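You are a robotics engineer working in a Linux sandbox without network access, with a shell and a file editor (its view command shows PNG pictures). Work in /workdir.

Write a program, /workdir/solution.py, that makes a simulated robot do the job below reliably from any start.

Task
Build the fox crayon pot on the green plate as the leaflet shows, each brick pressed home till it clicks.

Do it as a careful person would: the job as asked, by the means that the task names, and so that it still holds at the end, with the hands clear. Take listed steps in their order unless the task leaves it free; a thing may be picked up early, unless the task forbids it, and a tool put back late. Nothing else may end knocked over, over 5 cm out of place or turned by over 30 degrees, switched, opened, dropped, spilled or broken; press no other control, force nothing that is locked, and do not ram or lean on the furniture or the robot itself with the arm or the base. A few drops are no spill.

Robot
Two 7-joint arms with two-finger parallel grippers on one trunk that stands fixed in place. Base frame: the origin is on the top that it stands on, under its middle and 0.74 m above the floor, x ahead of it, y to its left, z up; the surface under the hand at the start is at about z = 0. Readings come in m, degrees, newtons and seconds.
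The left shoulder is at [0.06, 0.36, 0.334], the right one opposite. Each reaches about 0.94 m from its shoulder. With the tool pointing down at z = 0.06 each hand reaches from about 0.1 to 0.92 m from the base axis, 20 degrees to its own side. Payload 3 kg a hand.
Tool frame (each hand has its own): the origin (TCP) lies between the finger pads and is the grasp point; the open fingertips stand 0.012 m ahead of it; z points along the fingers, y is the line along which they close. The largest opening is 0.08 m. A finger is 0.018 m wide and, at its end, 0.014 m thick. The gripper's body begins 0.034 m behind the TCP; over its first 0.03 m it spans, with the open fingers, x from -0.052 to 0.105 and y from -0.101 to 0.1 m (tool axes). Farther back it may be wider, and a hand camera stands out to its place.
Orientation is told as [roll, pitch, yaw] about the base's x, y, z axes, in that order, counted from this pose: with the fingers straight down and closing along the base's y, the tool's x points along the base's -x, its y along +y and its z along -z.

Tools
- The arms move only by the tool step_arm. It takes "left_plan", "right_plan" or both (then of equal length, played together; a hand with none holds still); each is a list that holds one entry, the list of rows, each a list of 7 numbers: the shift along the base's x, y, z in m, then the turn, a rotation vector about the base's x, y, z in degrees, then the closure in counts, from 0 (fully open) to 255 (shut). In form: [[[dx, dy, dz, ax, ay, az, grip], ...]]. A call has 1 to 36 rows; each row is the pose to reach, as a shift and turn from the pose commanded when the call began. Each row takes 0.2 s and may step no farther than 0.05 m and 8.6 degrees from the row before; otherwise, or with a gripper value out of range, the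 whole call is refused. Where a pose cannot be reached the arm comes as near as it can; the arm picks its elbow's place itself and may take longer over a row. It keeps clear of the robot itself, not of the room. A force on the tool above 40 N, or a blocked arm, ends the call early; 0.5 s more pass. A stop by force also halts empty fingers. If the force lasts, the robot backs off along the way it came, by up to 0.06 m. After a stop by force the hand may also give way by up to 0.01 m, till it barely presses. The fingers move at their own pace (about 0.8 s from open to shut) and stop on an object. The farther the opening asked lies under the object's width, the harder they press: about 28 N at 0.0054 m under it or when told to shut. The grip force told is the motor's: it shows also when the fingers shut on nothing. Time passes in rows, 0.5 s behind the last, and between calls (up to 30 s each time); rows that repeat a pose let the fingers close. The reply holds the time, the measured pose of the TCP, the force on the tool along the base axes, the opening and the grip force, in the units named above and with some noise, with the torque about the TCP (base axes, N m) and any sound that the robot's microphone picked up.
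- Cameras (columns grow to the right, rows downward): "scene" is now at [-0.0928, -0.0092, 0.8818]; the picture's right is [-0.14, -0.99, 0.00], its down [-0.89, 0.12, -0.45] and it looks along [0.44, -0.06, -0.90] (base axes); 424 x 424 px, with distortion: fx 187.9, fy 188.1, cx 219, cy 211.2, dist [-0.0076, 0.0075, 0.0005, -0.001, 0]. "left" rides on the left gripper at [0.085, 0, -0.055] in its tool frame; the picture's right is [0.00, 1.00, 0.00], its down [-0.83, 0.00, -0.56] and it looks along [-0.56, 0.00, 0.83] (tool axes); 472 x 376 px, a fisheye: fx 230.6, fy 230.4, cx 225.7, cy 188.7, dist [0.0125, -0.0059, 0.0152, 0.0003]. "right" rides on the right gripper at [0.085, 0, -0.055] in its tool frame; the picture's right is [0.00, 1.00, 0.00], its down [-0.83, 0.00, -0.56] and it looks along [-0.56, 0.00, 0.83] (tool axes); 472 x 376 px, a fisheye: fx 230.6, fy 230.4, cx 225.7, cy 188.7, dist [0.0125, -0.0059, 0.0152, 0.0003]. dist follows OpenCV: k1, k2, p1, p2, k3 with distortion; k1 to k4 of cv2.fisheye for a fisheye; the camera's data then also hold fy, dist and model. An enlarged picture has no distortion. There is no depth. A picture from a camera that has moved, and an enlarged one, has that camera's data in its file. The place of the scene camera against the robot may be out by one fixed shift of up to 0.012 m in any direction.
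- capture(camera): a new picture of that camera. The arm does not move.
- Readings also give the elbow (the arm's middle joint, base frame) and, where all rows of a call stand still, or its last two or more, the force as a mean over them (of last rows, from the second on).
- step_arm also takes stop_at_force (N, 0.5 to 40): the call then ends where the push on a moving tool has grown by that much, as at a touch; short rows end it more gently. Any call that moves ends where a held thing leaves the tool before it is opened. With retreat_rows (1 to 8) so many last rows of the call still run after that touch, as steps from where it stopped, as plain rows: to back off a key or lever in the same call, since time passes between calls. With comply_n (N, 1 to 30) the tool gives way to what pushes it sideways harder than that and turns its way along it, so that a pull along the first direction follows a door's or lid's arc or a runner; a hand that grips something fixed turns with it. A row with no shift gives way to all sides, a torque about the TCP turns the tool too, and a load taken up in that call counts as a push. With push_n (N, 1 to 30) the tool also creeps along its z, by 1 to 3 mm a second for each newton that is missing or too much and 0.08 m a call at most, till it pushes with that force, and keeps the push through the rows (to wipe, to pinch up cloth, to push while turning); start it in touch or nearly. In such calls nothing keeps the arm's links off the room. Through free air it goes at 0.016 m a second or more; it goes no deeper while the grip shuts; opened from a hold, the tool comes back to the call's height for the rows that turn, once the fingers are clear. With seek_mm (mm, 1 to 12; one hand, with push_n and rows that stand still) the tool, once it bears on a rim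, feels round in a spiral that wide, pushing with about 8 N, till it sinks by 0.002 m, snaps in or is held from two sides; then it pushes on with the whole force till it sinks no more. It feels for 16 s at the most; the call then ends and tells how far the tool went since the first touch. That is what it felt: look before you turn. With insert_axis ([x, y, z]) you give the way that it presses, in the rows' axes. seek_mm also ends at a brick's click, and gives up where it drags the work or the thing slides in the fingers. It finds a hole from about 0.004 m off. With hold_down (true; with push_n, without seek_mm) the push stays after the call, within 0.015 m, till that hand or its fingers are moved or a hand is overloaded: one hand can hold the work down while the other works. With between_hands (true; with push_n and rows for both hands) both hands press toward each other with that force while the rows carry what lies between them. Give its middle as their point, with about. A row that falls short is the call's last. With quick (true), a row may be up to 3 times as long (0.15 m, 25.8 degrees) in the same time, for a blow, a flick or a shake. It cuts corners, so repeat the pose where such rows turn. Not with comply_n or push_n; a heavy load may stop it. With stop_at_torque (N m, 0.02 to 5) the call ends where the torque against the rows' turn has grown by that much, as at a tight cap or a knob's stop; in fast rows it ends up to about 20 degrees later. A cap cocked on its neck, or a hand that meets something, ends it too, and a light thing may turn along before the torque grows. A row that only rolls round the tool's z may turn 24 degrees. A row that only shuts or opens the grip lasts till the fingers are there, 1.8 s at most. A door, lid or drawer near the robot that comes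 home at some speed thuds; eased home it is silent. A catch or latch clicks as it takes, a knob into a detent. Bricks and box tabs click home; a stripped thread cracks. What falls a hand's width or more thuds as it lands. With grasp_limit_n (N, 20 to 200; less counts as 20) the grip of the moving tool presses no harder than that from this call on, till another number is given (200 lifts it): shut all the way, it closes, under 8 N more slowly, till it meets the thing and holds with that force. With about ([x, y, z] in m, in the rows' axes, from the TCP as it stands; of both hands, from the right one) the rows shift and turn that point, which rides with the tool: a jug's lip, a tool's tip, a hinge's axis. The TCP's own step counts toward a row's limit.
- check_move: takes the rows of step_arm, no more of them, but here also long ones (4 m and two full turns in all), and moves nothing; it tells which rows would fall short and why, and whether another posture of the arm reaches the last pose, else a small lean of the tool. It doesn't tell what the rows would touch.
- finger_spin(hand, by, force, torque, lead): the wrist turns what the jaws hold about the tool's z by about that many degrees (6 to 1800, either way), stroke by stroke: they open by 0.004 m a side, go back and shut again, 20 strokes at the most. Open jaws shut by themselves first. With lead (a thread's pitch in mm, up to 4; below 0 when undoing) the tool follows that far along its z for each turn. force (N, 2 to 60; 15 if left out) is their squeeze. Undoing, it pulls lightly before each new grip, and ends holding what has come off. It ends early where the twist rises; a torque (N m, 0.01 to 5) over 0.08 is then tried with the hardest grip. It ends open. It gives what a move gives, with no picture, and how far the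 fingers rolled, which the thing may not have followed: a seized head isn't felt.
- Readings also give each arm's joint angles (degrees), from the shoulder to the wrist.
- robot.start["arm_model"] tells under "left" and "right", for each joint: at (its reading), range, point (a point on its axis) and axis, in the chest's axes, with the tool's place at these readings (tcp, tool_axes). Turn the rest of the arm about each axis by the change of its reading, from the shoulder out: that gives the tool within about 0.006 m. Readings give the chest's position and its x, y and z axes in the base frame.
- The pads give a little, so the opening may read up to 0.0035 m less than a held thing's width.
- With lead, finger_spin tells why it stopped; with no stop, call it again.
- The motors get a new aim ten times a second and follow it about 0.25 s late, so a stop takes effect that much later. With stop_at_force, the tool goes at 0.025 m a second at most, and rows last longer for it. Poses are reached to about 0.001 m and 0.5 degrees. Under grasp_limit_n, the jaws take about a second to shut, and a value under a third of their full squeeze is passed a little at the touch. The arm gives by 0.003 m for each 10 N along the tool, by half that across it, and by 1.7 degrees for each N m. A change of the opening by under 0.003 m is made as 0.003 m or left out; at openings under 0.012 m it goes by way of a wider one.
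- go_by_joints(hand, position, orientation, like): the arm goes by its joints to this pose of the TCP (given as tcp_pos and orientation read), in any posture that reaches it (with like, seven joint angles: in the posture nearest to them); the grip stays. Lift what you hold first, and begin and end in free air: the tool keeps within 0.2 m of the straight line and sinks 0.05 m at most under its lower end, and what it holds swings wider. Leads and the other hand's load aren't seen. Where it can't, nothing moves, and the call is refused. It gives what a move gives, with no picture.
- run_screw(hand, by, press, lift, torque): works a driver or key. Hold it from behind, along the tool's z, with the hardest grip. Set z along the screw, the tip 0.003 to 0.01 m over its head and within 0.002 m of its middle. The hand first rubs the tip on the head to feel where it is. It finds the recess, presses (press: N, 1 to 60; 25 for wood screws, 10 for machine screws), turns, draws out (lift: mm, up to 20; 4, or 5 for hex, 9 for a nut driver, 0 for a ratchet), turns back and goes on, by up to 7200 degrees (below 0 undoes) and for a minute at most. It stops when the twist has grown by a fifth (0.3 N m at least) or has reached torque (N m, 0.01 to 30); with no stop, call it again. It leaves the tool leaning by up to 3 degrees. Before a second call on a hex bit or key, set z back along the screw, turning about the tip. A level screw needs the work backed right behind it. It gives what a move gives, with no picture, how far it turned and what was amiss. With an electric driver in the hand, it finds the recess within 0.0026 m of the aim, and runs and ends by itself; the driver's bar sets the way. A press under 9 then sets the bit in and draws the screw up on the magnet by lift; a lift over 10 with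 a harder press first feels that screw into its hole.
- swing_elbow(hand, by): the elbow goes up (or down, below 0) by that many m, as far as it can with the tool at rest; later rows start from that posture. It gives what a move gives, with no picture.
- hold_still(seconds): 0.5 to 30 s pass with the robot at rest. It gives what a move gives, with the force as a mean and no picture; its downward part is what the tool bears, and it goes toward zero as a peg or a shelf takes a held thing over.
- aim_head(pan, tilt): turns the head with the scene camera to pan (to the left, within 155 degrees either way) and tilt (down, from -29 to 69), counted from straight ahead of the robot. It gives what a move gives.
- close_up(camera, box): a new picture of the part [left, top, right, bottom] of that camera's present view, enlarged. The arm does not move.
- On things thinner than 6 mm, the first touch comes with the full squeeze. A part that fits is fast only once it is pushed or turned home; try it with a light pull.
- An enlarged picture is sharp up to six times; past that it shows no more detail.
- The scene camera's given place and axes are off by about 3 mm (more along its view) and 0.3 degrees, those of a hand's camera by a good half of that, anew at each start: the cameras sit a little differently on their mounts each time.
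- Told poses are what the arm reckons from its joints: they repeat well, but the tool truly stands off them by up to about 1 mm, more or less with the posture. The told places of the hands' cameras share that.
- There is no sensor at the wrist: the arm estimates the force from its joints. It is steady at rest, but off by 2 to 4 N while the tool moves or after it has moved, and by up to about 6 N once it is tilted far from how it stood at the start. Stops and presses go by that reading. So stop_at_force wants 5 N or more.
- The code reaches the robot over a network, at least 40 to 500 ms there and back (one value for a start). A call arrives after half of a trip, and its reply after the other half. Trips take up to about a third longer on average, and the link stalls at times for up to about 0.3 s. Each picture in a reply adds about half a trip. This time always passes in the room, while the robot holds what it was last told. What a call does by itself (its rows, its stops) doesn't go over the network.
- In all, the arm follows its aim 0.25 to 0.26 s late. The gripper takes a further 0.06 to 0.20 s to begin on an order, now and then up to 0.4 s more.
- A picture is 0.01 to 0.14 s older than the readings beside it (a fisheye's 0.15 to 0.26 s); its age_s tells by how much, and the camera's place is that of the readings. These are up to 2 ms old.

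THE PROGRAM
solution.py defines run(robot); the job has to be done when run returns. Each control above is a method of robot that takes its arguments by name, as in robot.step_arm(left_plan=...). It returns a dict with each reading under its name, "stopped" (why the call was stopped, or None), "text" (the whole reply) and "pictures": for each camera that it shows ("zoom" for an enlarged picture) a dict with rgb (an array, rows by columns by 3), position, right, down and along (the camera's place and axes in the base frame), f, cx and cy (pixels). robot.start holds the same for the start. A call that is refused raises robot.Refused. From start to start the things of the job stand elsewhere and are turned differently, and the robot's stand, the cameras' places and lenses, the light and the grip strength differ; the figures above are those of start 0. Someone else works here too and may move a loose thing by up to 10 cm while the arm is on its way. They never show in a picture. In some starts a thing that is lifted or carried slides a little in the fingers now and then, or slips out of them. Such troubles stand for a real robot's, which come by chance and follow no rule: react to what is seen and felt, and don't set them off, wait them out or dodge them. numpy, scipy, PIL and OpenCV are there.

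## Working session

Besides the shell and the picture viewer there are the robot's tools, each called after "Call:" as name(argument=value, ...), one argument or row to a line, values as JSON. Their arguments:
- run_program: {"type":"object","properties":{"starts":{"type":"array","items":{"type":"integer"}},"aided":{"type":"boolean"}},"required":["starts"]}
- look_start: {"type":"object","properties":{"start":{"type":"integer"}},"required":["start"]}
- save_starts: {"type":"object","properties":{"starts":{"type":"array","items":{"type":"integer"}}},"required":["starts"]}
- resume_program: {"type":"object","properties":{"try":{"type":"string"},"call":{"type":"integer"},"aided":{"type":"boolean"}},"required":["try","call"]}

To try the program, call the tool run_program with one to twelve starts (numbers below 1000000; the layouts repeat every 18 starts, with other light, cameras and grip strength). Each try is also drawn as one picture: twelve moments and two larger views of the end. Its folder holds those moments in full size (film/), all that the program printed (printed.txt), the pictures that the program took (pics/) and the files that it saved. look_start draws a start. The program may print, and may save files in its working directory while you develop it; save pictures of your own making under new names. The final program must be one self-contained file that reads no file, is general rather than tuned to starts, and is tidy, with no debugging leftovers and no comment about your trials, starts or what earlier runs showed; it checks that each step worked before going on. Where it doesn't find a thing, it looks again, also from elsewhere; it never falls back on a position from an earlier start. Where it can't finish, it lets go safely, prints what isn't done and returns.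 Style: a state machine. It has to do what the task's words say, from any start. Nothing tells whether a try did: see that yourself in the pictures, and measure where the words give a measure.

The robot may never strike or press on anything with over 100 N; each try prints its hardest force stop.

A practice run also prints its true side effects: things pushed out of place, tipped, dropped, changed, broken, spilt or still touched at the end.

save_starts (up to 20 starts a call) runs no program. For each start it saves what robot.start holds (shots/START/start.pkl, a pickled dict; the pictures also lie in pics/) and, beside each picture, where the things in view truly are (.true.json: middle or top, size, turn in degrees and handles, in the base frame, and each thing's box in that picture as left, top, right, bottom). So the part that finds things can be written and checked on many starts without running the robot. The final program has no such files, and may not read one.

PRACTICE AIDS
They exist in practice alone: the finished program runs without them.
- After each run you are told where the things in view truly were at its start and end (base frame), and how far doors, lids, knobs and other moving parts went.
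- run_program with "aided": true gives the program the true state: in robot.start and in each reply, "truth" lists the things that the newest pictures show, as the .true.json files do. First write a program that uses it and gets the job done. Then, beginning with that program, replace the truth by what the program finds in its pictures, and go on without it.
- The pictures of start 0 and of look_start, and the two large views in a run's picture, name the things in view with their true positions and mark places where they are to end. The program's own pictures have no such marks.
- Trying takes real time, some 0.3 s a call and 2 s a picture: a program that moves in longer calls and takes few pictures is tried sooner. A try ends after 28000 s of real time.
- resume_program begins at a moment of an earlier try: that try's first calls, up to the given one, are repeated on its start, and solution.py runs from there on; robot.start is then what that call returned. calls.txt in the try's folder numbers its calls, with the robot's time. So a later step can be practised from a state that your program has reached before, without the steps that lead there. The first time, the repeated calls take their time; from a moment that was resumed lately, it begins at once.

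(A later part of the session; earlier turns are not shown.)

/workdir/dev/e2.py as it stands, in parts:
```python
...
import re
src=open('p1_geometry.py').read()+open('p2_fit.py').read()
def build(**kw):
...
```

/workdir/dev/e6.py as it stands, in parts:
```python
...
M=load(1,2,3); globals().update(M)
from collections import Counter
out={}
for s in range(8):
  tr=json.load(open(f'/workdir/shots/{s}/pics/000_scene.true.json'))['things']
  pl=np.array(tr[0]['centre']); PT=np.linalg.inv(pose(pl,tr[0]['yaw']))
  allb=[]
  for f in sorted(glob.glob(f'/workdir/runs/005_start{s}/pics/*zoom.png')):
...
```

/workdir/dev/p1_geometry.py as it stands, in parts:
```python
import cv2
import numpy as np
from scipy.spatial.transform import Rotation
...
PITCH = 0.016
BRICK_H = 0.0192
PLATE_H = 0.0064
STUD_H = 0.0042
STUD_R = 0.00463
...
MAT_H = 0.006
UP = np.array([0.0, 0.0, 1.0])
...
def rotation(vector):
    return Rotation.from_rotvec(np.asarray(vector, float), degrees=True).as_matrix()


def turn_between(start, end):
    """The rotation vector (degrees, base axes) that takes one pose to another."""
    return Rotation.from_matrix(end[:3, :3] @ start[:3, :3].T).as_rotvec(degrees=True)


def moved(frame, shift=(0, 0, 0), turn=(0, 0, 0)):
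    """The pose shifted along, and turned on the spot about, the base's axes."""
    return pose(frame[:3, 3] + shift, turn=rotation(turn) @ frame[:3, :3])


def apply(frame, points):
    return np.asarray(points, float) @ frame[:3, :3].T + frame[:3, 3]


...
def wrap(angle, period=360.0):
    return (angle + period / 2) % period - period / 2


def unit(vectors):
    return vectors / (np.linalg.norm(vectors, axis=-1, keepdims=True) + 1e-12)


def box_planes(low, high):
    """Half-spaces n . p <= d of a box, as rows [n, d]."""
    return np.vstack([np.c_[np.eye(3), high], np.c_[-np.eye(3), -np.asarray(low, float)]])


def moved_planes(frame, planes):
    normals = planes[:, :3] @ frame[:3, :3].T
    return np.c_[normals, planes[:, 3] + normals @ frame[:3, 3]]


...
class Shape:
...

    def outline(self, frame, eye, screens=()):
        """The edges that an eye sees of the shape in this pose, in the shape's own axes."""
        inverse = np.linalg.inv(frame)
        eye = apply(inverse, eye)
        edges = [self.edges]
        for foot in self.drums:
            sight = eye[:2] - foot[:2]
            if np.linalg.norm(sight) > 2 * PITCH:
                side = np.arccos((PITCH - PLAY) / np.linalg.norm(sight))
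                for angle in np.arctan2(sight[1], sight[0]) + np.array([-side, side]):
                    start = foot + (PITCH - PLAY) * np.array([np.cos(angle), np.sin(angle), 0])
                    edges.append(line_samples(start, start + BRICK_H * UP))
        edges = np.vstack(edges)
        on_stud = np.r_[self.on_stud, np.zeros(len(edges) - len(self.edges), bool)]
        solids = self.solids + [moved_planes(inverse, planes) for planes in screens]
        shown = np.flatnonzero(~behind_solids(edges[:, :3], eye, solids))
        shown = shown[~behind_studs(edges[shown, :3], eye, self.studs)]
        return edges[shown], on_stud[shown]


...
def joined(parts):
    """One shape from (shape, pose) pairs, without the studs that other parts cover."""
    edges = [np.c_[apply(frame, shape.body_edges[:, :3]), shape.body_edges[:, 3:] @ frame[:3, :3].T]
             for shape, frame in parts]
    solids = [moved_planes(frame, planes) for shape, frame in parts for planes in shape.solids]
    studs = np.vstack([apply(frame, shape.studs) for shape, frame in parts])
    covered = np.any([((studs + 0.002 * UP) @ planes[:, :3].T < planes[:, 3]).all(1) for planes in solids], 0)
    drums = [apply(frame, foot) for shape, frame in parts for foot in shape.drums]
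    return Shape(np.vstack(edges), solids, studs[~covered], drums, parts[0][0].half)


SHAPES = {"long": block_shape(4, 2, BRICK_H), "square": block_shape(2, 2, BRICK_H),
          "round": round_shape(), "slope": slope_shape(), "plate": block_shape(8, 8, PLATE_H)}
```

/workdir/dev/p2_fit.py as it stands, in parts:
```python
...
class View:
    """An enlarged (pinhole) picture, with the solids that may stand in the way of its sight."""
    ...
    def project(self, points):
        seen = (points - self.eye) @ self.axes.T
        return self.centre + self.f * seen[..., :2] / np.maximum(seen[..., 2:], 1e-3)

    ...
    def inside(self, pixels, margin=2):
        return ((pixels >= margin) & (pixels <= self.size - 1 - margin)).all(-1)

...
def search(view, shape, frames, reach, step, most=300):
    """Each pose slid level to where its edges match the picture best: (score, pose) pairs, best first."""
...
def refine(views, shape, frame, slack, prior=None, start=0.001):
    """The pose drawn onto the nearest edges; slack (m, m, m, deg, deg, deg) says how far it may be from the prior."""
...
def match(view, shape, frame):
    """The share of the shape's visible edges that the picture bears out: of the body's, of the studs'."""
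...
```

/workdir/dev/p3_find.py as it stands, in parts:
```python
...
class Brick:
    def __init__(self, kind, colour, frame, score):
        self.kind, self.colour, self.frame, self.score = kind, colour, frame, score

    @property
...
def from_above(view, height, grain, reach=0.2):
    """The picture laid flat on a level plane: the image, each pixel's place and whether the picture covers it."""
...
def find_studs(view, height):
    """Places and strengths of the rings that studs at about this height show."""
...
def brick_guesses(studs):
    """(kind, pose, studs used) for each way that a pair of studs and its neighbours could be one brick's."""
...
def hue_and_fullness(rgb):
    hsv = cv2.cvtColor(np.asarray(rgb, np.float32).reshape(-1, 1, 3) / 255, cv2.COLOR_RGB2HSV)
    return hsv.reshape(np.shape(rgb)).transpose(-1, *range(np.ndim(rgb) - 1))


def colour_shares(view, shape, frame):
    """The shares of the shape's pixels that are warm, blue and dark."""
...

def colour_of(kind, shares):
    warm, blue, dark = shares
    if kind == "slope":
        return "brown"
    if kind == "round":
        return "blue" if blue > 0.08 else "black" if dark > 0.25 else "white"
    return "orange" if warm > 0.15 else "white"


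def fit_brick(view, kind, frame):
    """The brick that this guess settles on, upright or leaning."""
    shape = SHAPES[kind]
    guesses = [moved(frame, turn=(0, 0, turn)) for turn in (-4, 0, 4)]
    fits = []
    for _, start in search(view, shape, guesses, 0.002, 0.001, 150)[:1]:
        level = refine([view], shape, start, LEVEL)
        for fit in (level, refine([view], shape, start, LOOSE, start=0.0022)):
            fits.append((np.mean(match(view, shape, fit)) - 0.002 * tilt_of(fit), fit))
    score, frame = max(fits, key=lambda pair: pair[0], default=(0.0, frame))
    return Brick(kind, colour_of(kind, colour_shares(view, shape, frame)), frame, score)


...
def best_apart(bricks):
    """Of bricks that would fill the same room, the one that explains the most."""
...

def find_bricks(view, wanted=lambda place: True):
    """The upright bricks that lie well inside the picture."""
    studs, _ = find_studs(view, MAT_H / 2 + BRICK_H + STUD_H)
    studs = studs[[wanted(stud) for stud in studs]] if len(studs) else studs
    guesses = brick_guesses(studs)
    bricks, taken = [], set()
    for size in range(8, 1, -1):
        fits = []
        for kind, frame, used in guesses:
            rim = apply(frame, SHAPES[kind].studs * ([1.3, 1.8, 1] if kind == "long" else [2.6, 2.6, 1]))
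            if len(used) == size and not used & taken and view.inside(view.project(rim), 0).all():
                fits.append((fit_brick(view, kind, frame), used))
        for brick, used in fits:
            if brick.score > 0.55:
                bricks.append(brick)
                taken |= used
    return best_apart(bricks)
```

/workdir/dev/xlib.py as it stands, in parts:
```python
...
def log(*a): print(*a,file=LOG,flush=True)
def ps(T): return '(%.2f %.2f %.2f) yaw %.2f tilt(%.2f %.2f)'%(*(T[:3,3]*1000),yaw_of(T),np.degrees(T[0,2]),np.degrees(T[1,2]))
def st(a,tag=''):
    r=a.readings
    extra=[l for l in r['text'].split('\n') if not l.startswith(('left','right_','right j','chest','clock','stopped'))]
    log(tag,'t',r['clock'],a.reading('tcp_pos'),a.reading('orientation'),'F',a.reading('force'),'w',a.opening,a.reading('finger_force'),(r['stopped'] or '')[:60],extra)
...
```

View /tmp/m.png

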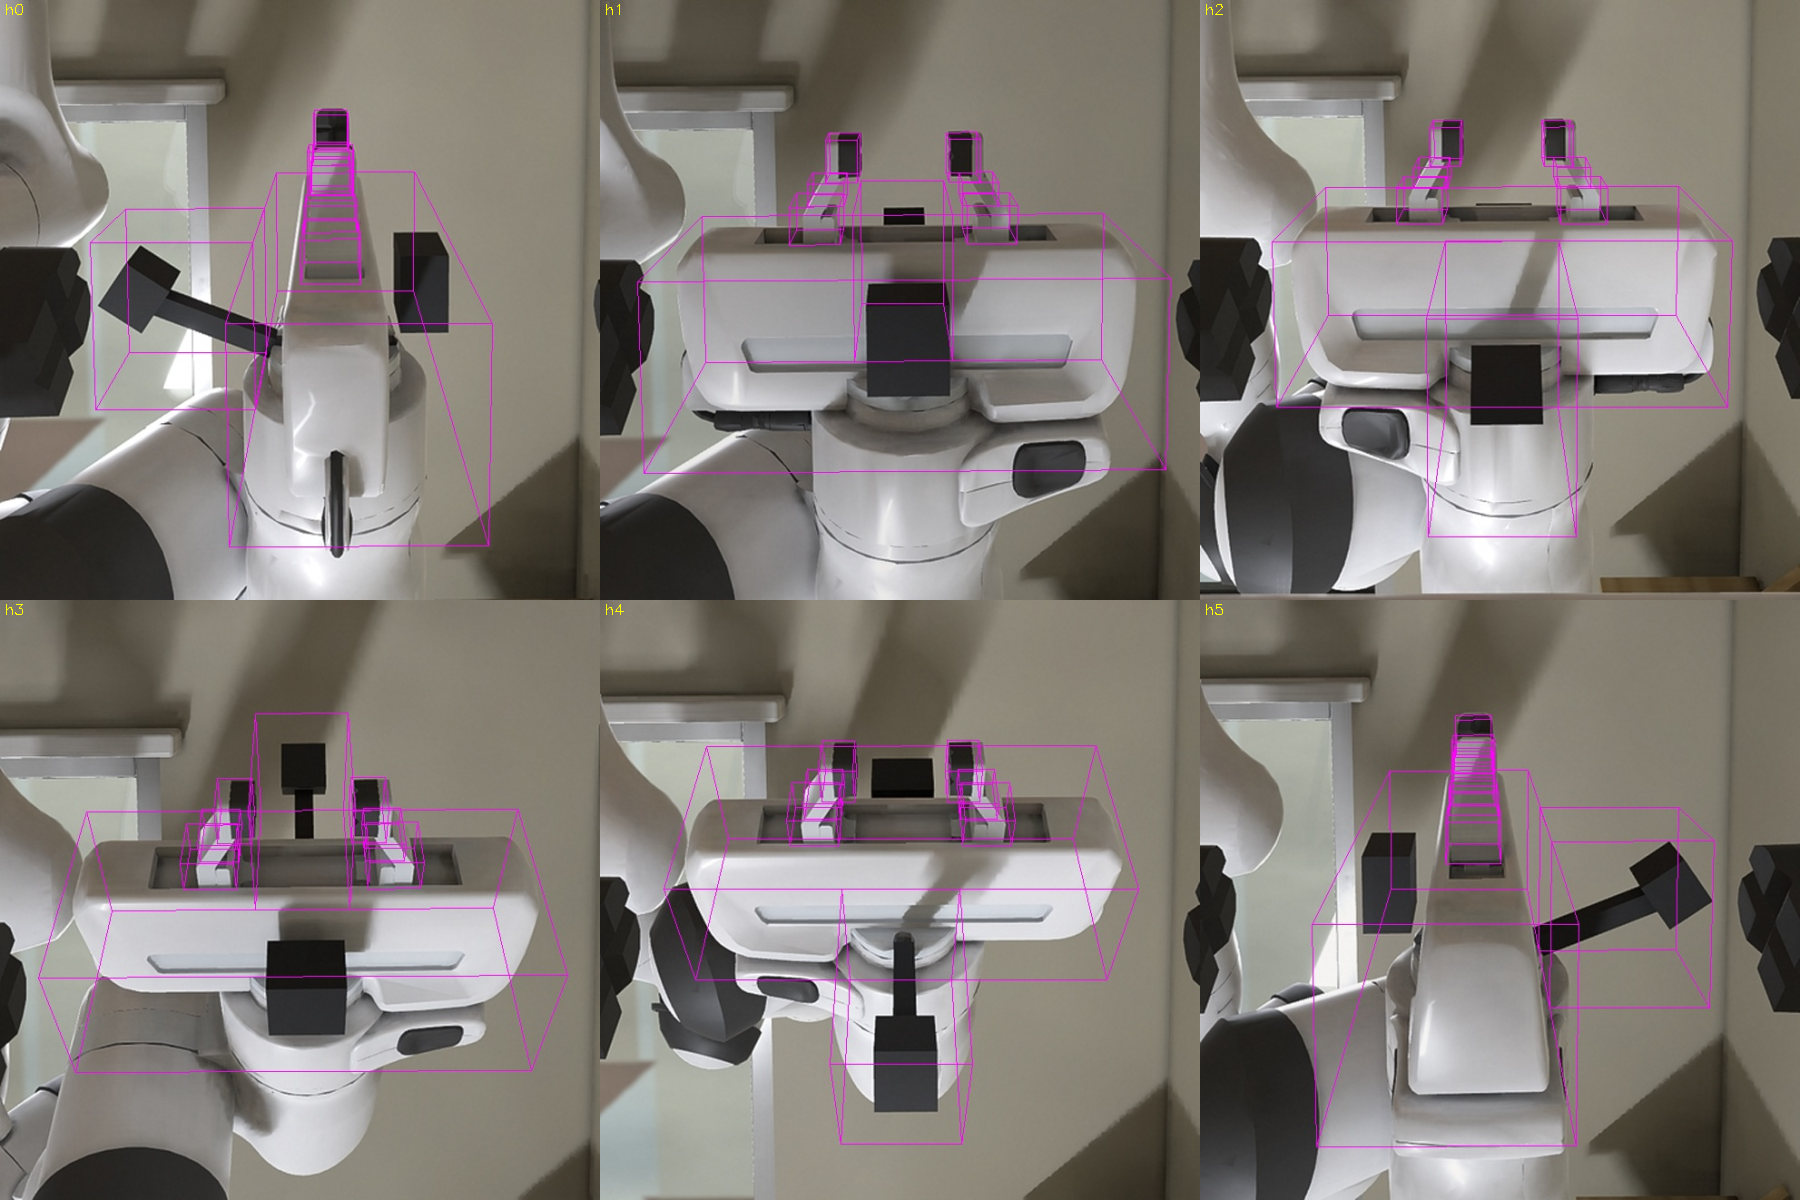

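```bash
cd /workdir/dev; python3 - <<'E'
s=open('p1_geometry.py').read()
s=s.replace("import cv2\n","from collections import Counter\nfrom functools import cache, cached_property\nfrom itertools import product\n\nimport cv2\n",1)
s=s.replace('''    def outline(self, frame, eye, screens=()):''','''    @cached_property
    def skin(self):
        """Points on the edges and on the faces that look up."""
        line = np.arange(-0.062, 0.063, 0.004)
        grid = np.stack(np.meshgrid(line, line, [0.0]), -1).reshape(-1, 3)
        points = [self.edges[:, :3]]
        for planes in self.solids:
            roofs = planes[planes[:, 2] > 0.1]
            tops = grid + ((roofs[:, 3] - grid @ roofs[:, :3].T) / roofs[:, 2]).min(1, keepdims=True) * UP
            points.append(tops[(tops @ planes[:, :3].T < planes[:, 3] + 1e-6).all(1)])
        return np.vstack(points)

    def solids_at(self, frame):
        return [moved_planes(frame, planes) for planes in self.solids]

    def outline(self, frame, eye, screens=()):''')
s=s.replace('''def apply(frame, points):''','''def raised(frame, height):
    """The pose lifted to this height, unless it is higher already."""
    return moved(frame, max(0.0, height - frame[2, 3]) * UP)


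def apply(frame, points):''')
s=s.replace("[moved_planes(frame, planes) for shape, frame in parts for planes in shape.solids]","[planes for shape, frame in parts for planes in shape.solids_at(frame)]")
s+='''SYMMETRY = {"long": (0, 180), "square": (0, 90, 180, 270), "round": (0, 90, 180, 270), "slope": (0,)}


# ---------------------------------------------------------------- the model that the leaflet shows

class Slot:
    """A brick's place on the plate: u studs from the left edge and v from the nose's edge."""

    def __init__(self, step, colour, kind, u, v, layer, yaw=0):
        self.colour, self.kind = colour, kind
        self.name = f"step {step}: {colour} {kind} brick at studs ({u}, {v})"
        self.frame = pose(((u - 4) * PITCH, (v - 4) * PITCH, PLATE_H + layer * BRICK_H), yaw)


MODEL = [Slot(*row) for row in (
    (2, "white", "long", 4, 2, 0, 90),
    (3, "white", "square", 2, 3, 0), (3, "white", "square", 6, 3, 0),
    (4, "orange", "square", 2, 5, 0), (4, "orange", "long", 6, 6, 0, 90), (4, "orange", "long", 3, 7, 0),
    (5, "orange", "long", 6, 4, 1, 90), (5, "orange", "long", 3, 3, 1),
    (6, "orange", "long", 2, 6, 1, 90), (6, "orange", "long", 5, 7, 1),
    (7, "black", "round", 4, 1, 1),
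    (8, "orange", "long", 6, 6, 2, 90), (8, "orange", "long", 3, 7, 2), (8, "orange", "square", 2, 5, 2),
    (9, "orange", "square", 4, 3, 2),
    (10, "blue", "round", 2, 3, 2), (10, "blue", "round", 6, 3, 2),
    (11, "brown", "slope", 2, 3, 3), (11, "brown", "slope", 6, 3, 3, 180),
    (12, "white", "round", 4, 7, 3))]


@cache
def work_shape(count):
    """The plate with so many of the model's bricks on it."""
    return joined([(SHAPES["plate"], pose())] + [(SHAPES[slot.kind], slot.frame) for slot in MODEL[:count]])
'''
open('p1_geometry.py','w').write(s)

s=open('p2_fit.py').read()
s=s.rstrip('\n')+'''


def locate(view, shape, frame, reach, turns=(0,), slack=(0.005, 0.005, 0.005, 3, 3, 3)):
    """The best fit within reach of a guessed pose, and how well it matches."""
    guesses = search(view, shape, [moved(frame, turn=(0, 0, turn)) for turn in turns], reach, max(0.0008, reach / 12))
    best = frame, 0.0
    for _, start in guesses[:2]:
        fit = refine([view], shape, refine([view], shape, start, slack), slack, start=0.0005)
        best = max(best, (fit, np.mean(match(view, shape, fit))), key=lambda pair: pair[1])
    return best
'''
open('p2_fit.py','w').write(s)

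s=open('p3_find.py').read()
s=s.replace('''    def __init__(self, kind, colour, frame, score):
        self.kind, self.colour, self.frame, self.score = kind, colour, frame, score
''','''    """A loose brick, with the colour shares from each picture that showed it."""

    def __init__(self, kind, frame, score, shares):
        self.kind, self.frame, self.score, self.shares = kind, frame, score, shares

    @property
    def colour(self):
        warm, blue, dark = np.mean(self.shares, 0)
        if blue > 0.08:
            return "blue"
        if dark > 0.25 and self.kind in ("round", "slope"):
            return "black" if self.kind == "round" else "brown"
        return "orange" if warm > 0.15 else "white"
''')
s=s[:s.index('def colour_of')]+s[s.index('def fit_brick'):]
s=s.replace("Brick(kind, colour_of(kind, colour_shares(view, shape, frame)), frame, score)","Brick(kind, frame, score, [colour_shares(view, shape, frame)])")
s=s[:s.index('def find_bricks')]+'''def find_bricks(view, wanted):
    """The upright bricks whose studs show at wanted places."""
    studs, _ = find_studs(view, MAT_H / 2 + BRICK_H + STUD_H)
    guesses = brick_guesses(studs[wanted(studs)])
    bricks, taken = [], set()
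    for size in range(8, 1, -1):
        fits = [(fit_brick(view, kind, frame), used) for kind, frame, used in guesses
                if len(used) == size and not used & taken]
        for brick, used in fits:
            if brick.score > 0.55 and (brick.colour, brick.kind) in {(slot.colour, slot.kind) for slot in MODEL}:
                bricks.append(brick)
                taken |= used
    return best_apart(bricks)


def find_plate(view):
    """The rough pose (up to quarter turns) of the largest green patch, or None."""
    image, places, covered = from_above(view, PLATE_H, 0.002, 0.35)
    hue, fullness, _ = hue_and_fullness(cv2.blur(image, (3, 3)))
    green = ((np.abs(hue - 130) < 40) & (fullness > 0.35) & covered).astype(np.uint8)
    green = cv2.morphologyEx(green, cv2.MORPH_OPEN, np.ones((2, 2), np.uint8))
    count, labels = cv2.connectedComponents(cv2.dilate(green, np.ones((5, 5), np.uint8)))
    if count < 2:
        return None
    patch = (labels == np.bincount(labels[green > 0]).argmax()) & (green > 0)
    centre, sides, yaw = cv2.minAreaRect(1000 * places[patch][:, :2].astype(np.float32))
    return pose((centre[0] / 1000, centre[1] / 1000, 0), yaw) if min(sides) > 90 else None


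class Leaflet:
    """The leaflet as an obstacle: it leans back, along the x axis of its frame, from its foot."""

    LEAN = np.tan(np.radians(29))

    def __init__(self, frame, half_width):
        self.frame, self.half_width = frame, half_width
        y, z = np.meshgrid(np.linspace(-half_width, half_width, 60), np.arange(0, 0.2, 0.006))
        self.skin = apply(frame, np.c_[z.ravel() * self.LEAN, y.ravel(), z.ravel()])

    def covers(self, points):
        local = apply(np.linalg.inv(self.frame), points)
        return (local[..., 0] > 0) & (np.abs(local[..., 1]) < self.half_width + 0.1)

    def backed_off(self, tool):
        """The tool's pose drawn back till the hand can turn freely."""
        x, y, z = apply(np.linalg.inv(self.frame), tool[:3, 3])
        excess = x + 0.12 - (z + 0.034) * self.LEAN if abs(y) < self.half_width + 0.12 else 0.0
        return moved(tool, -max(excess, 0.0) * self.frame[:3, 0])


def find_leaflet(view, plate):
    """The leaflet, from the line behind the plate where the table gives way to white paper, or None."""
    along = np.arange(-0.4, 0.4, 0.004)
    depths = np.arange(0.06, 0.4, 0.002)
    best = None
    for yaw in range(-16, 17):
        frame = pose(plate[:3, 3] * [1, 1, 0], yaw)
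        pixels = view.project(apply(frame, np.stack(np.meshgrid(depths, along, [0.0]), -1)[:, :, 0])).astype(np.float32)
        blue = cv2.blur(cv2.remap(view.tone[..., 2], pixels[..., 0], pixels[..., 1], cv2.INTER_LINEAR), (3, 3))
        covered = view.inside(pixels, 4)
        rise = (blue[:, 4:] - blue[:, :-4]) * (covered[:, 4:] & covered[:, :-4])
        scores = np.percentile(rise[np.abs(along) < 0.15], 30, axis=0)
        if best is None or scores.max() > best[0]:
            best = scores.max(), frame, depths[scores.argmax() + 2], rise[:, scores.argmax()]
    score, frame, depth, rise = best
    if score < 0.15:
        return None
    paper = along[cv2.medianBlur(rise.astype(np.float32)[:, None], 5)[:, 0] > 0.4 * score]
    runs = np.split(paper, np.flatnonzero(np.diff(paper) > 0.06) + 1)
    run = max(runs, key=len)
    return Leaflet(frame @ pose((depth - 0.003, (run[0] + run[-1]) / 2, 0)), (run[-1] - run[0]) / 2 + 0.02)
'''
open('p3_find.py','w').write(s)
E
cat > p4_arm.py <<'E'


# ---------------------------------------------------------------- the arms

TOOL_DOWN = np.diag([-1.0, 1.0, -1.0])
FINGERTIP = 0.012
FULL_OPENING = 0.08
HAND_BODY = [([-0.026, -0.104, -0.06], [0.026, 0.104, -0.032]), ([-0.036, -0.107, -0.13], [0.036, 0.107, -0.06]),
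             ([-0.055, -0.019, -0.085], [-0.025, 0.019, -0.035])]
HAND_CAMERA = ([0.063, -0.017, -0.09], [0.107, 0.017, -0.043])


def tool_pose(position, yaw, pitch=0.0):
    return pose(position, turn=rotation([0, 0, yaw]) @ rotation([0, pitch, 0]) @ TOOL_DOWN)


def tool_yaw(frame):
    return np.degrees(np.arctan2(-frame[0, 1], frame[1, 1]))


def finger_boxes(closed, opened):
    """The room that the fingers sweep between two openings, as (low, high) boxes in the tool's axes."""
    boxes = []
    for inner, outer, half, back, front in ((0.0, 0.014, 0.009, -0.007, FINGERTIP), (0.006, 0.021, 0.010, -0.017, -0.007),
                                            (0.008, 0.027, 0.011, -0.034, -0.017)):
        boxes.append(([-half, closed / 2 + inner, back], [half, opened / 2 + outer, front]))
        boxes.append(([-half, -opened / 2 - outer, back], [half, -closed / 2 - inner, front]))
    return boxes


class Arm:
    """One arm with its hand camera. Both arms keep the newest readings in one shared dict."""

    def __init__(self, robot, side, readings):
        self.robot, self.side, self.readings = robot, side, readings
        self.sign = 1 if side == "left" else -1
        self.shoulder = np.array(robot.start["chest position"]) + robot.start["arm_model"][side]["point"][0]
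        self.lens = robot.start["pictures"][side]
        axes = np.array([self.lens["right"], self.lens["down"], self.lens["along"]])
        self.camera = np.linalg.inv(self.pose) @ pose(self.lens["position"], turn=axes.T)
        self.mount_error = np.zeros(3)
        self.aim = self.pose
        self.grip = 0
        self.clicks = 0

    def reading(self, name):
        return self.readings[f"{self.side}_{name}"]

    @property
    def pose(self):
        turn = Rotation.from_euler("xyz", self.reading("orientation"), degrees=True).as_matrix()
        return pose(self.reading("tcp_pos"), turn=turn @ TOOL_DOWN)

    @property
    def opening(self):
        return self.reading("gripper_width")

    def bearing(self, place):
        """The level distance and the direction (degrees) of a place from the shoulder."""
        x, y = place[:2] - self.shoulder[:2]
        return np.hypot(x, y), np.degrees(np.arctan2(y, x))

    def winding(self, tool):
        """How far (degrees) the wrist is wound from the middle of its range."""
        return wrap(tool_yaw(tool) - self.bearing(tool[:3, 3])[1] + self.sign * 45)

    def spin(self, start, end):
        """The turn about the vertical from one pose to the other, the way that the wrist can go."""
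        return self.winding(end) - self.winding(start) + self.bearing(end[:3, 3])[1] - self.bearing(start[:3, 3])[1]

    def stretch(self, tool):
        """About how far the wrist is from the shoulder."""
        axis = tool[:3, 2]
        flange = tool[:3, 3] - 0.207 * axis - self.shoulder
        outward = flange * [1, 1, 0]
        return np.linalg.norm(flange - 0.088 * unit(outward - (outward @ axis) * axis))

    def unfolded(self, tool, least=0.24):
        """The pose shifted away from the shoulder till the elbow is clear of its limit."""
        outward = unit((tool[:3, 3] - self.shoulder) * [1, 1, 0])
        while self.stretch(tool) < least:
            tool = moved(tool, 0.005 * outward)
        return tool

    def path(self, start, targets, pace, turn_pace=8.0):
        """Poses through the targets, no more than a row apart."""
        poses = []
        for end in targets:
            spin = self.spin(start, end)
            lean = turn_between(start, moved(end, turn=(0, 0, -spin)))
            shift = end[:3, 3] - start[:3, 3]
            least = min(self.stretch(start), self.stretch(end), 0.24) - 0.01
            count = int(np.ceil(max(np.linalg.norm(shift) / pace, np.hypot(spin, np.linalg.norm(lean)) / turn_pace) - 0.01))
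            poses += [self.unfolded(moved(moved(start, shift * part, lean * part), turn=(0, 0, spin * part)), least)
                      for part in np.linspace(0, 1, count + 1)[1:]]
            start = end
        return poses

    def rows(self, poses):
        return [[*map(float, np.r_[each[:3, 3] - self.aim[:3, 3], turn_between(self.aim, each)]), self.grip] for each in poses]

    def step(self, poses, **options):
        """Plays one row for each pose; False if the call was stopped."""
        reply = self.robot.step_arm(**{f"{self.side}_plan": [self.rows(poses)]}, **options)
        self.readings.update(reply)
        self.clicks += "click" in str(reply.get("heard"))
        self.aim = self.pose if reply["stopped"] else poses[-1]
        st(self, reply)  #DBG
        return not reply["stopped"]

    def move(self, *targets, pace=0.04, **options):
        """Goes through the poses in free air and settles; False if it was stopped or fell short."""
        poses = self.path(self.aim, targets, pace) + [targets[-1]] * 2
        while poses:
            count = next((i for i, each in enumerate(poses[:36]) if np.linalg.norm(turn_between(self.aim, each)) > 160), 36)
            if not self.step(poses[:count], **options):
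                return False
            poses = poses[count:]
        miss, skew = self.pose[:3, 3] - self.aim[:3, 3], turn_between(self.aim, self.pose)
        arrived = np.linalg.norm(miss) < 0.003 and np.linalg.norm(skew) < 2
        self.aim = moved(self.aim, 0.3 * miss, 0.3 * skew) if arrived else self.pose
        return arrived

    def reaches(self, *targets):
        """Whether the arm could go through the poses; the rows' turns are counted on past half a turn."""
        poses = self.path(self.aim, targets, 0.15, 45)[:36]
        spins = np.cumsum([self.spin(*pair) for pair in zip([self.aim] + poses, poses)])
        rows = self.rows(poses)
        for row, spin in zip(rows, spins):
            turn = np.array(row[3:6])
            if abs(turn[2] - spin) > 180:
                row[3:6] = map(float, turn - 360 * unit(turn))
        text = self.robot.check_move(**{f"{self.side}_plan": [rows]})["text"]
        if "fall short" in text: log("   check", self.side, ps(targets[-1]), len(rows), text[:170])  #DBG
        return "fall short" not in text

    def aim_fingers(self, opening):
        """Sets the opening that the next rows ask for."""
        self.grip = int(round(255 * np.clip(1 - opening / FULL_OPENING, 0, 1)))

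    def set_fingers(self, opening):
        self.aim_fingers(opening)
        self.step([self.aim])

    def look_at(self, centre, radius):
        """An enlarged picture of a ball of room, as far as the camera sees it."""
        camera = self.pose @ self.camera
        sight = unit(centre - camera[:3, 3])
        across = unit(np.cross(camera[:3, 1], sight))
        rim = centre + radius * np.array([across, -across, np.cross(sight, across), np.cross(across, sight)])
        seen = apply(np.linalg.inv(camera), rim)
        angles = np.arctan2(np.hypot(seen[:, 0], seen[:, 1]), seen[:, 2])
        pixels = [self.lens["cx"], self.lens["cy"]] + self.lens["f"] * angles[:, None] * unit(seen[:, :2])
        height, width = np.shape(self.lens["rgb"])[:2]
        low = np.clip(pixels.min(0), (30, 0), (width - 70, height - 70))
        high = np.clip(pixels.max(0), low + 40, (width - 30, height - 30))
        picture = self.robot.close_up(camera=self.side, box=[int(value) for value in (*low, *high)])["pictures"]["zoom"]
        boxes = finger_boxes(self.opening, self.opening) + HAND_BODY[:1]
        view = View(picture, [moved_planes(self.pose, box_planes(*box)) for box in boxes])
        view.eye -= self.pose[:3, :3] @ self.mount_error
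        return view
E
cat > p5_plan.py <<'E'


# ---------------------------------------------------------------- planning holds

ENTERED = 0.003
APPROACH = 0.036
RELEASE_GAP = 0.0025


class Hold:
    """A way to hold a brick: the tool's pose in the brick's axes and the width between the pads."""

    def __init__(self, tip, yaw, lean, width, cost, builds):
        tip = np.array(tip) + 0.009 * abs(np.sin(np.radians(lean))) * UP
        self.tool = tool_pose(tip, yaw, lean) @ pose((0, 0, -FINGERTIP))
        self.width, self.cost, self.builds = width, cost, builds


@cache
def holds(kind):
    """The holds for a kind of brick. Those that only serve to move it about are not marked as building."""
    found = []
    leans = ((0, 0), (15, 1.5), (-15, 2.5), (25, 2), (-25, 5), (34, 3), (-32, 6), (43, 4))
    for yaw, (lean, lean_cost) in product(range(0, 360, 45 if kind == "round" else 90), leans):
        along = rotation([0, 0, yaw])[:, 0]
        lengthwise = yaw % 180 == 90
        width = 2 * SHAPES[kind].half[0 if lengthwise else 1]
        if kind == "slope":
            spots = [] if lengthwise else [np.array([x, 0, 0]) for x in (-0.005, -0.01)]
        else:
            offsets = (0, 0.0045) if kind == "round" else (0, 0.013, 0.022) if kind == "long" and not lengthwise else (0, 0.007)
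            spots = [along * offset for offset in sorted({*offsets, *-np.array(offsets)})]
        for spot in spots:
            cost = lean_cost + 100 * np.linalg.norm(spot) + (2 if width > 3 * PITCH else 0)
            found.append(Hold(spot + (BRICK_H - 0.011) * UP, yaw, lean, width, cost, abs(lean) <= 15))
            found.append(Hold(spot + (BRICK_H - 0.006) * UP, yaw, lean, width, cost + 2, False))
            if yaw % 90 and not lean:
                found.append(Hold(spot + (BRICK_H - 0.0007) * UP, yaw, lean, width, cost + 2, True))
        on_studs = (BRICK_H + 0.0007) * UP
        if kind == "slope" and lengthwise and not lean:
            found.append(Hold(on_studs - [PITCH / 2, 0, 0], yaw, lean, 2 * STUD_R, 7, False))
        if (kind == "square" or kind == "long" and not lengthwise) and not lean:
            found.append(Hold(on_studs, yaw, lean, PITCH + 2 * STUD_R, 7, False))
    return sorted(found, key=lambda hold: hold.cost)


def room(tool, closed, opened, points):
    """How far the nearest of the points is from the hand, whose parts count as reaching back without end."""
    local = apply(np.linalg.inv(tool), points)
    local = local[(np.abs(local[:, :2]) < 0.125).all(1) & (local[:, 2] < 0.03)]
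    least = 0.018
    for low, high in finger_boxes(closed, opened) + HAND_BODY + [HAND_CAMERA]:
        near = local[local[:, 2] < high[2] + least]
        sideways = np.maximum(low[:2] - near[:, :2], near[:, :2] - high[:2]).max(1)
        least = np.maximum(sideways, near[:, 2] - high[2]).min(initial=least)
    return least


def above_ground(tool, opening, ground):
    """Whether the fingertips clear the ground at the brick, and the rest of the hand the mats."""
    def lowest(boxes):
        return min(apply(tool, list(product(*zip(*box))))[:, 2].min() for box in boxes)
    return lowest(finger_boxes(opening, opening)) > ground + 0.002 and lowest(HAND_BODY + [HAND_CAMERA]) > MAT_H + 0.004


def strain(arm, tool):
    """What a pose costs the arm: more towards the ends of its reach and its wrist's range, and endless past them."""
    stretch, winding = arm.stretch(tool), abs(arm.winding(tool))
    other_base = np.linalg.norm(tool[:2, 3] - arm.shoulder[:2] * [1, -1])
    if not 0.178 < stretch < 0.68 or winding > 145 or other_base < 0.22:
        return np.inf
    return (60 * max(0.0, 0.225 - stretch) + 15 * max(0.0, stretch - 0.55) + 20 * max(0.0, 0.3 - other_base)
            + max(0.0, winding - 100) / 25 + winding / 400)


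def side_step(index):
    """The level shift (plate's axes) that keeps a brick clear of its neighbours on its way down."""
    slot = MODEL[index]
    shift = np.zeros(3)
    for other in MODEL[:index]:
        between = slot.frame[:3, 3] - other.frame[:3, 3]
        sizes = sum(np.abs(each.frame[:2, :2]) @ SHAPES[each.kind].half for each in (slot, other))
        gaps = np.abs(between[:2]) - sizes
        if abs(between[2]) < 0.001 and gaps.max() < 0.002:
            shift[:2] += np.sign(between[:2]) * (gaps > -0.002)
    return 0.0013 * np.sign(shift)


class Plan:
    """Which arm takes which brick how, and whether it goes on to the model or is only set down elsewhere."""

    def __init__(self, arm, brick, hold, opening, builds):
        self.arm, self.brick, self.hold, self.opening, self.builds = arm, brick, hold, opening, builds

    @property
    def tool(self):
        return self.brick.frame @ self.hold.tool


class Scene:
    """What is known of the table: the work on the plate, the leaflet and the loose bricks."""

    def __init__(self):
        self.work = self.leaflet = None
        self.count = 0
        self.bricks = []
        self.flat_spots = []

    @property
    def slot(self):
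        return MODEL[self.count]

    @property
    def shape(self):
        return work_shape(self.count)

    @property
    def top(self):
        return self.shape.studs[:, 2].max() + STUD_H

    def suits(self, brick):
        return (brick.colour, brick.kind) == (self.slot.colour, self.slot.kind)

    def obstacles(self, place, without=()):
        """Points on everything within a hand's breadth of the place."""
        points = np.vstack([apply(self.work, self.shape.skin), self.leaflet.skin]
                           + [apply(brick.frame, brick.shape.skin) for brick in self.bricks if brick not in without])
        return points[np.linalg.norm(points[:, :2] - place[:2], axis=1) < 0.2]

    def aloft(self, arm, tool, height):
        """The nearest pose at this height in which the hand can turn freely."""
        tool = arm.unfolded(raised(tool, height))
        return self.leaflet.backed_off(tool) if self.leaflet else tool

    def route(self, arm, target, height):
        """Poses that take the hand up, across at this height and down to the target."""
        poses = []
        for end in (arm.aim, target):
            high = self.aloft(arm, end, height)
            straight = np.linalg.norm(high[:2, 3] - end[:2, 3]) < 0.001
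            poses.append([high] if straight else [raised(end, min(height, 0.062)), high])
        return poses[0] + poses[1][::-1] + [target]

    def pick_room(self, tool, hold, opening, points):
        """The least room of the hand on its way down to a brick."""
        upright = tool[2, 2] < -0.995
        return min(room(moved(tool, lift * UP), hold.width, opening, points) for lift in ((0,) if upright else (0, 0.012, 0.024)))

    def pick_opening(self, brick, hold, points):
        """The widest opening that has room, with what its narrowness costs, or None."""
        tool = brick.frame @ hold.tool
        ground = apply(brick.frame, brick.shape.body_edges[:, :3])[:, 2].min()
        for gap, least, cost in ((0.008, 0.005, 0), (0.006, 0.004, 0.4), (0.0045, 0.003, 1), (0.003, 0.0015, 2.5)):
            opening = min(hold.width + 2 * gap, FULL_OPENING)
            if above_ground(tool, opening, ground) and self.pick_room(tool, hold, opening, points) > least:
                return opening, cost
        return None

    def seating(self, arm, tool_in_brick, width, least, without=()):
        """(cost, slot's pose on the plate, whether the hand has room to press) for the best way round, or None."""
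        points = self.obstacles(apply(self.work, self.slot.frame[:3, 3]), without)
        ways = []
        for turn in SYMMETRY[self.slot.kind]:
            seat = self.slot.frame @ pose(yaw=turn)
            tool = self.work @ seat @ tool_in_brick
            cost = strain(arm, tool)
            for lift, extra in ((0.0, 0), (ENTERED - 0.0005, 4)):
                if cost < np.inf and room(moved(tool, lift * UP), width, width + 2 * RELEASE_GAP, points) > least:
                    ways.append((cost + extra, seat, lift == 0))
                    break
        return min(ways, key=lambda way: way[0], default=None)

    def plans(self, arms, bricks, builds, surcharge):
        """Plans with room for the hand, the cheapest first."""
        queue, seatings = [], {}
        for brick, arm in product(bricks, arms):
            extra = surcharge(arm, brick) + 3 * np.linalg.norm(brick.middle - self.work[:3, 3])
            for hold in holds(brick.kind):
                cost = hold.cost + extra + strain(arm, brick.frame @ hold.tool)
                if cost < np.inf and (hold.builds or not builds):
                    queue.append((cost, arm, brick, hold))
        points = {brick: self.obstacles(brick.middle, [brick]) for brick in bricks}
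        ready = []
        for cost, arm, brick, hold in sorted(queue, key=lambda entry: entry[0]):
            while ready and ready[0][0] <= cost:
                yield ready.pop(0)[1]
            if builds and (arm, hold) not in seatings:
                seatings[arm, hold] = self.seating(arm, hold.tool, hold.width, 0.0013, bricks)
            seating = seatings[arm, hold] if builds else (0,)
            opening = seating and self.pick_opening(brick, hold, points[brick])
            if opening:
                ready.append((cost + seating[0] + opening[1], Plan(arm, brick, hold, opening[0], builds)))
                ready.sort(key=lambda entry: entry[0])
        yield from (plan for _, plan in ready)

    def free_spots(self, arm, brick, tool_in_brick, width):
        """Tool poses that set the held brick down in the open, the best first."""
        others = [other.middle for other in self.bricks if other is not brick]
        grid = [np.array([x, y, MAT_H]) for x in np.arange(0.16, 0.45, 0.02) for y in np.arange(-0.45, 0.46, 0.02)]
        ranked = []
        for index, place in enumerate(self.flat_spots + grid):
            from_work = place[:2] - self.work[:2, 3]
            nearest = np.linalg.norm(np.array(others + [[9, 9, 9]])[:, :2] - place[:2], axis=1).min()
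            reach, heading = arm.bearing(place)
            if (nearest < 0.07 or np.linalg.norm(from_work) < 0.125 or not 0.31 < reach < 0.68
                    or self.leaflet.covers(place + [0.09, 0, 0])):
                continue
            flat = index < len(self.flat_spots) or abs(from_work[1]) < 0.045
            cost = (2 * (not flat) + 40 * max(0.0, 0.11 - nearest) + 30 * max(0.0, 0.18 - np.linalg.norm(from_work))
                    + 6 * np.linalg.norm(place - arm.aim[:3, 3]) + 3 * (np.linalg.norm(place - brick.middle) < 0.04))
            ranked.append((cost, place, heading))
        for _, place, heading in sorted(ranked, key=lambda entry: entry[0])[:40]:
            points = self.obstacles(place, [brick])
            for yaw in (0, heading, 90 * np.sign(heading), 180):
                tool = pose(place + 0.001 * UP, yaw - tool_yaw(tool_in_brick)) @ tool_in_brick
                if strain(arm, tool) < 2 and room(tool, width, width + 0.012, points) > 0.004:
                    yield tool
                    break
E
```

```text
(no output)
```

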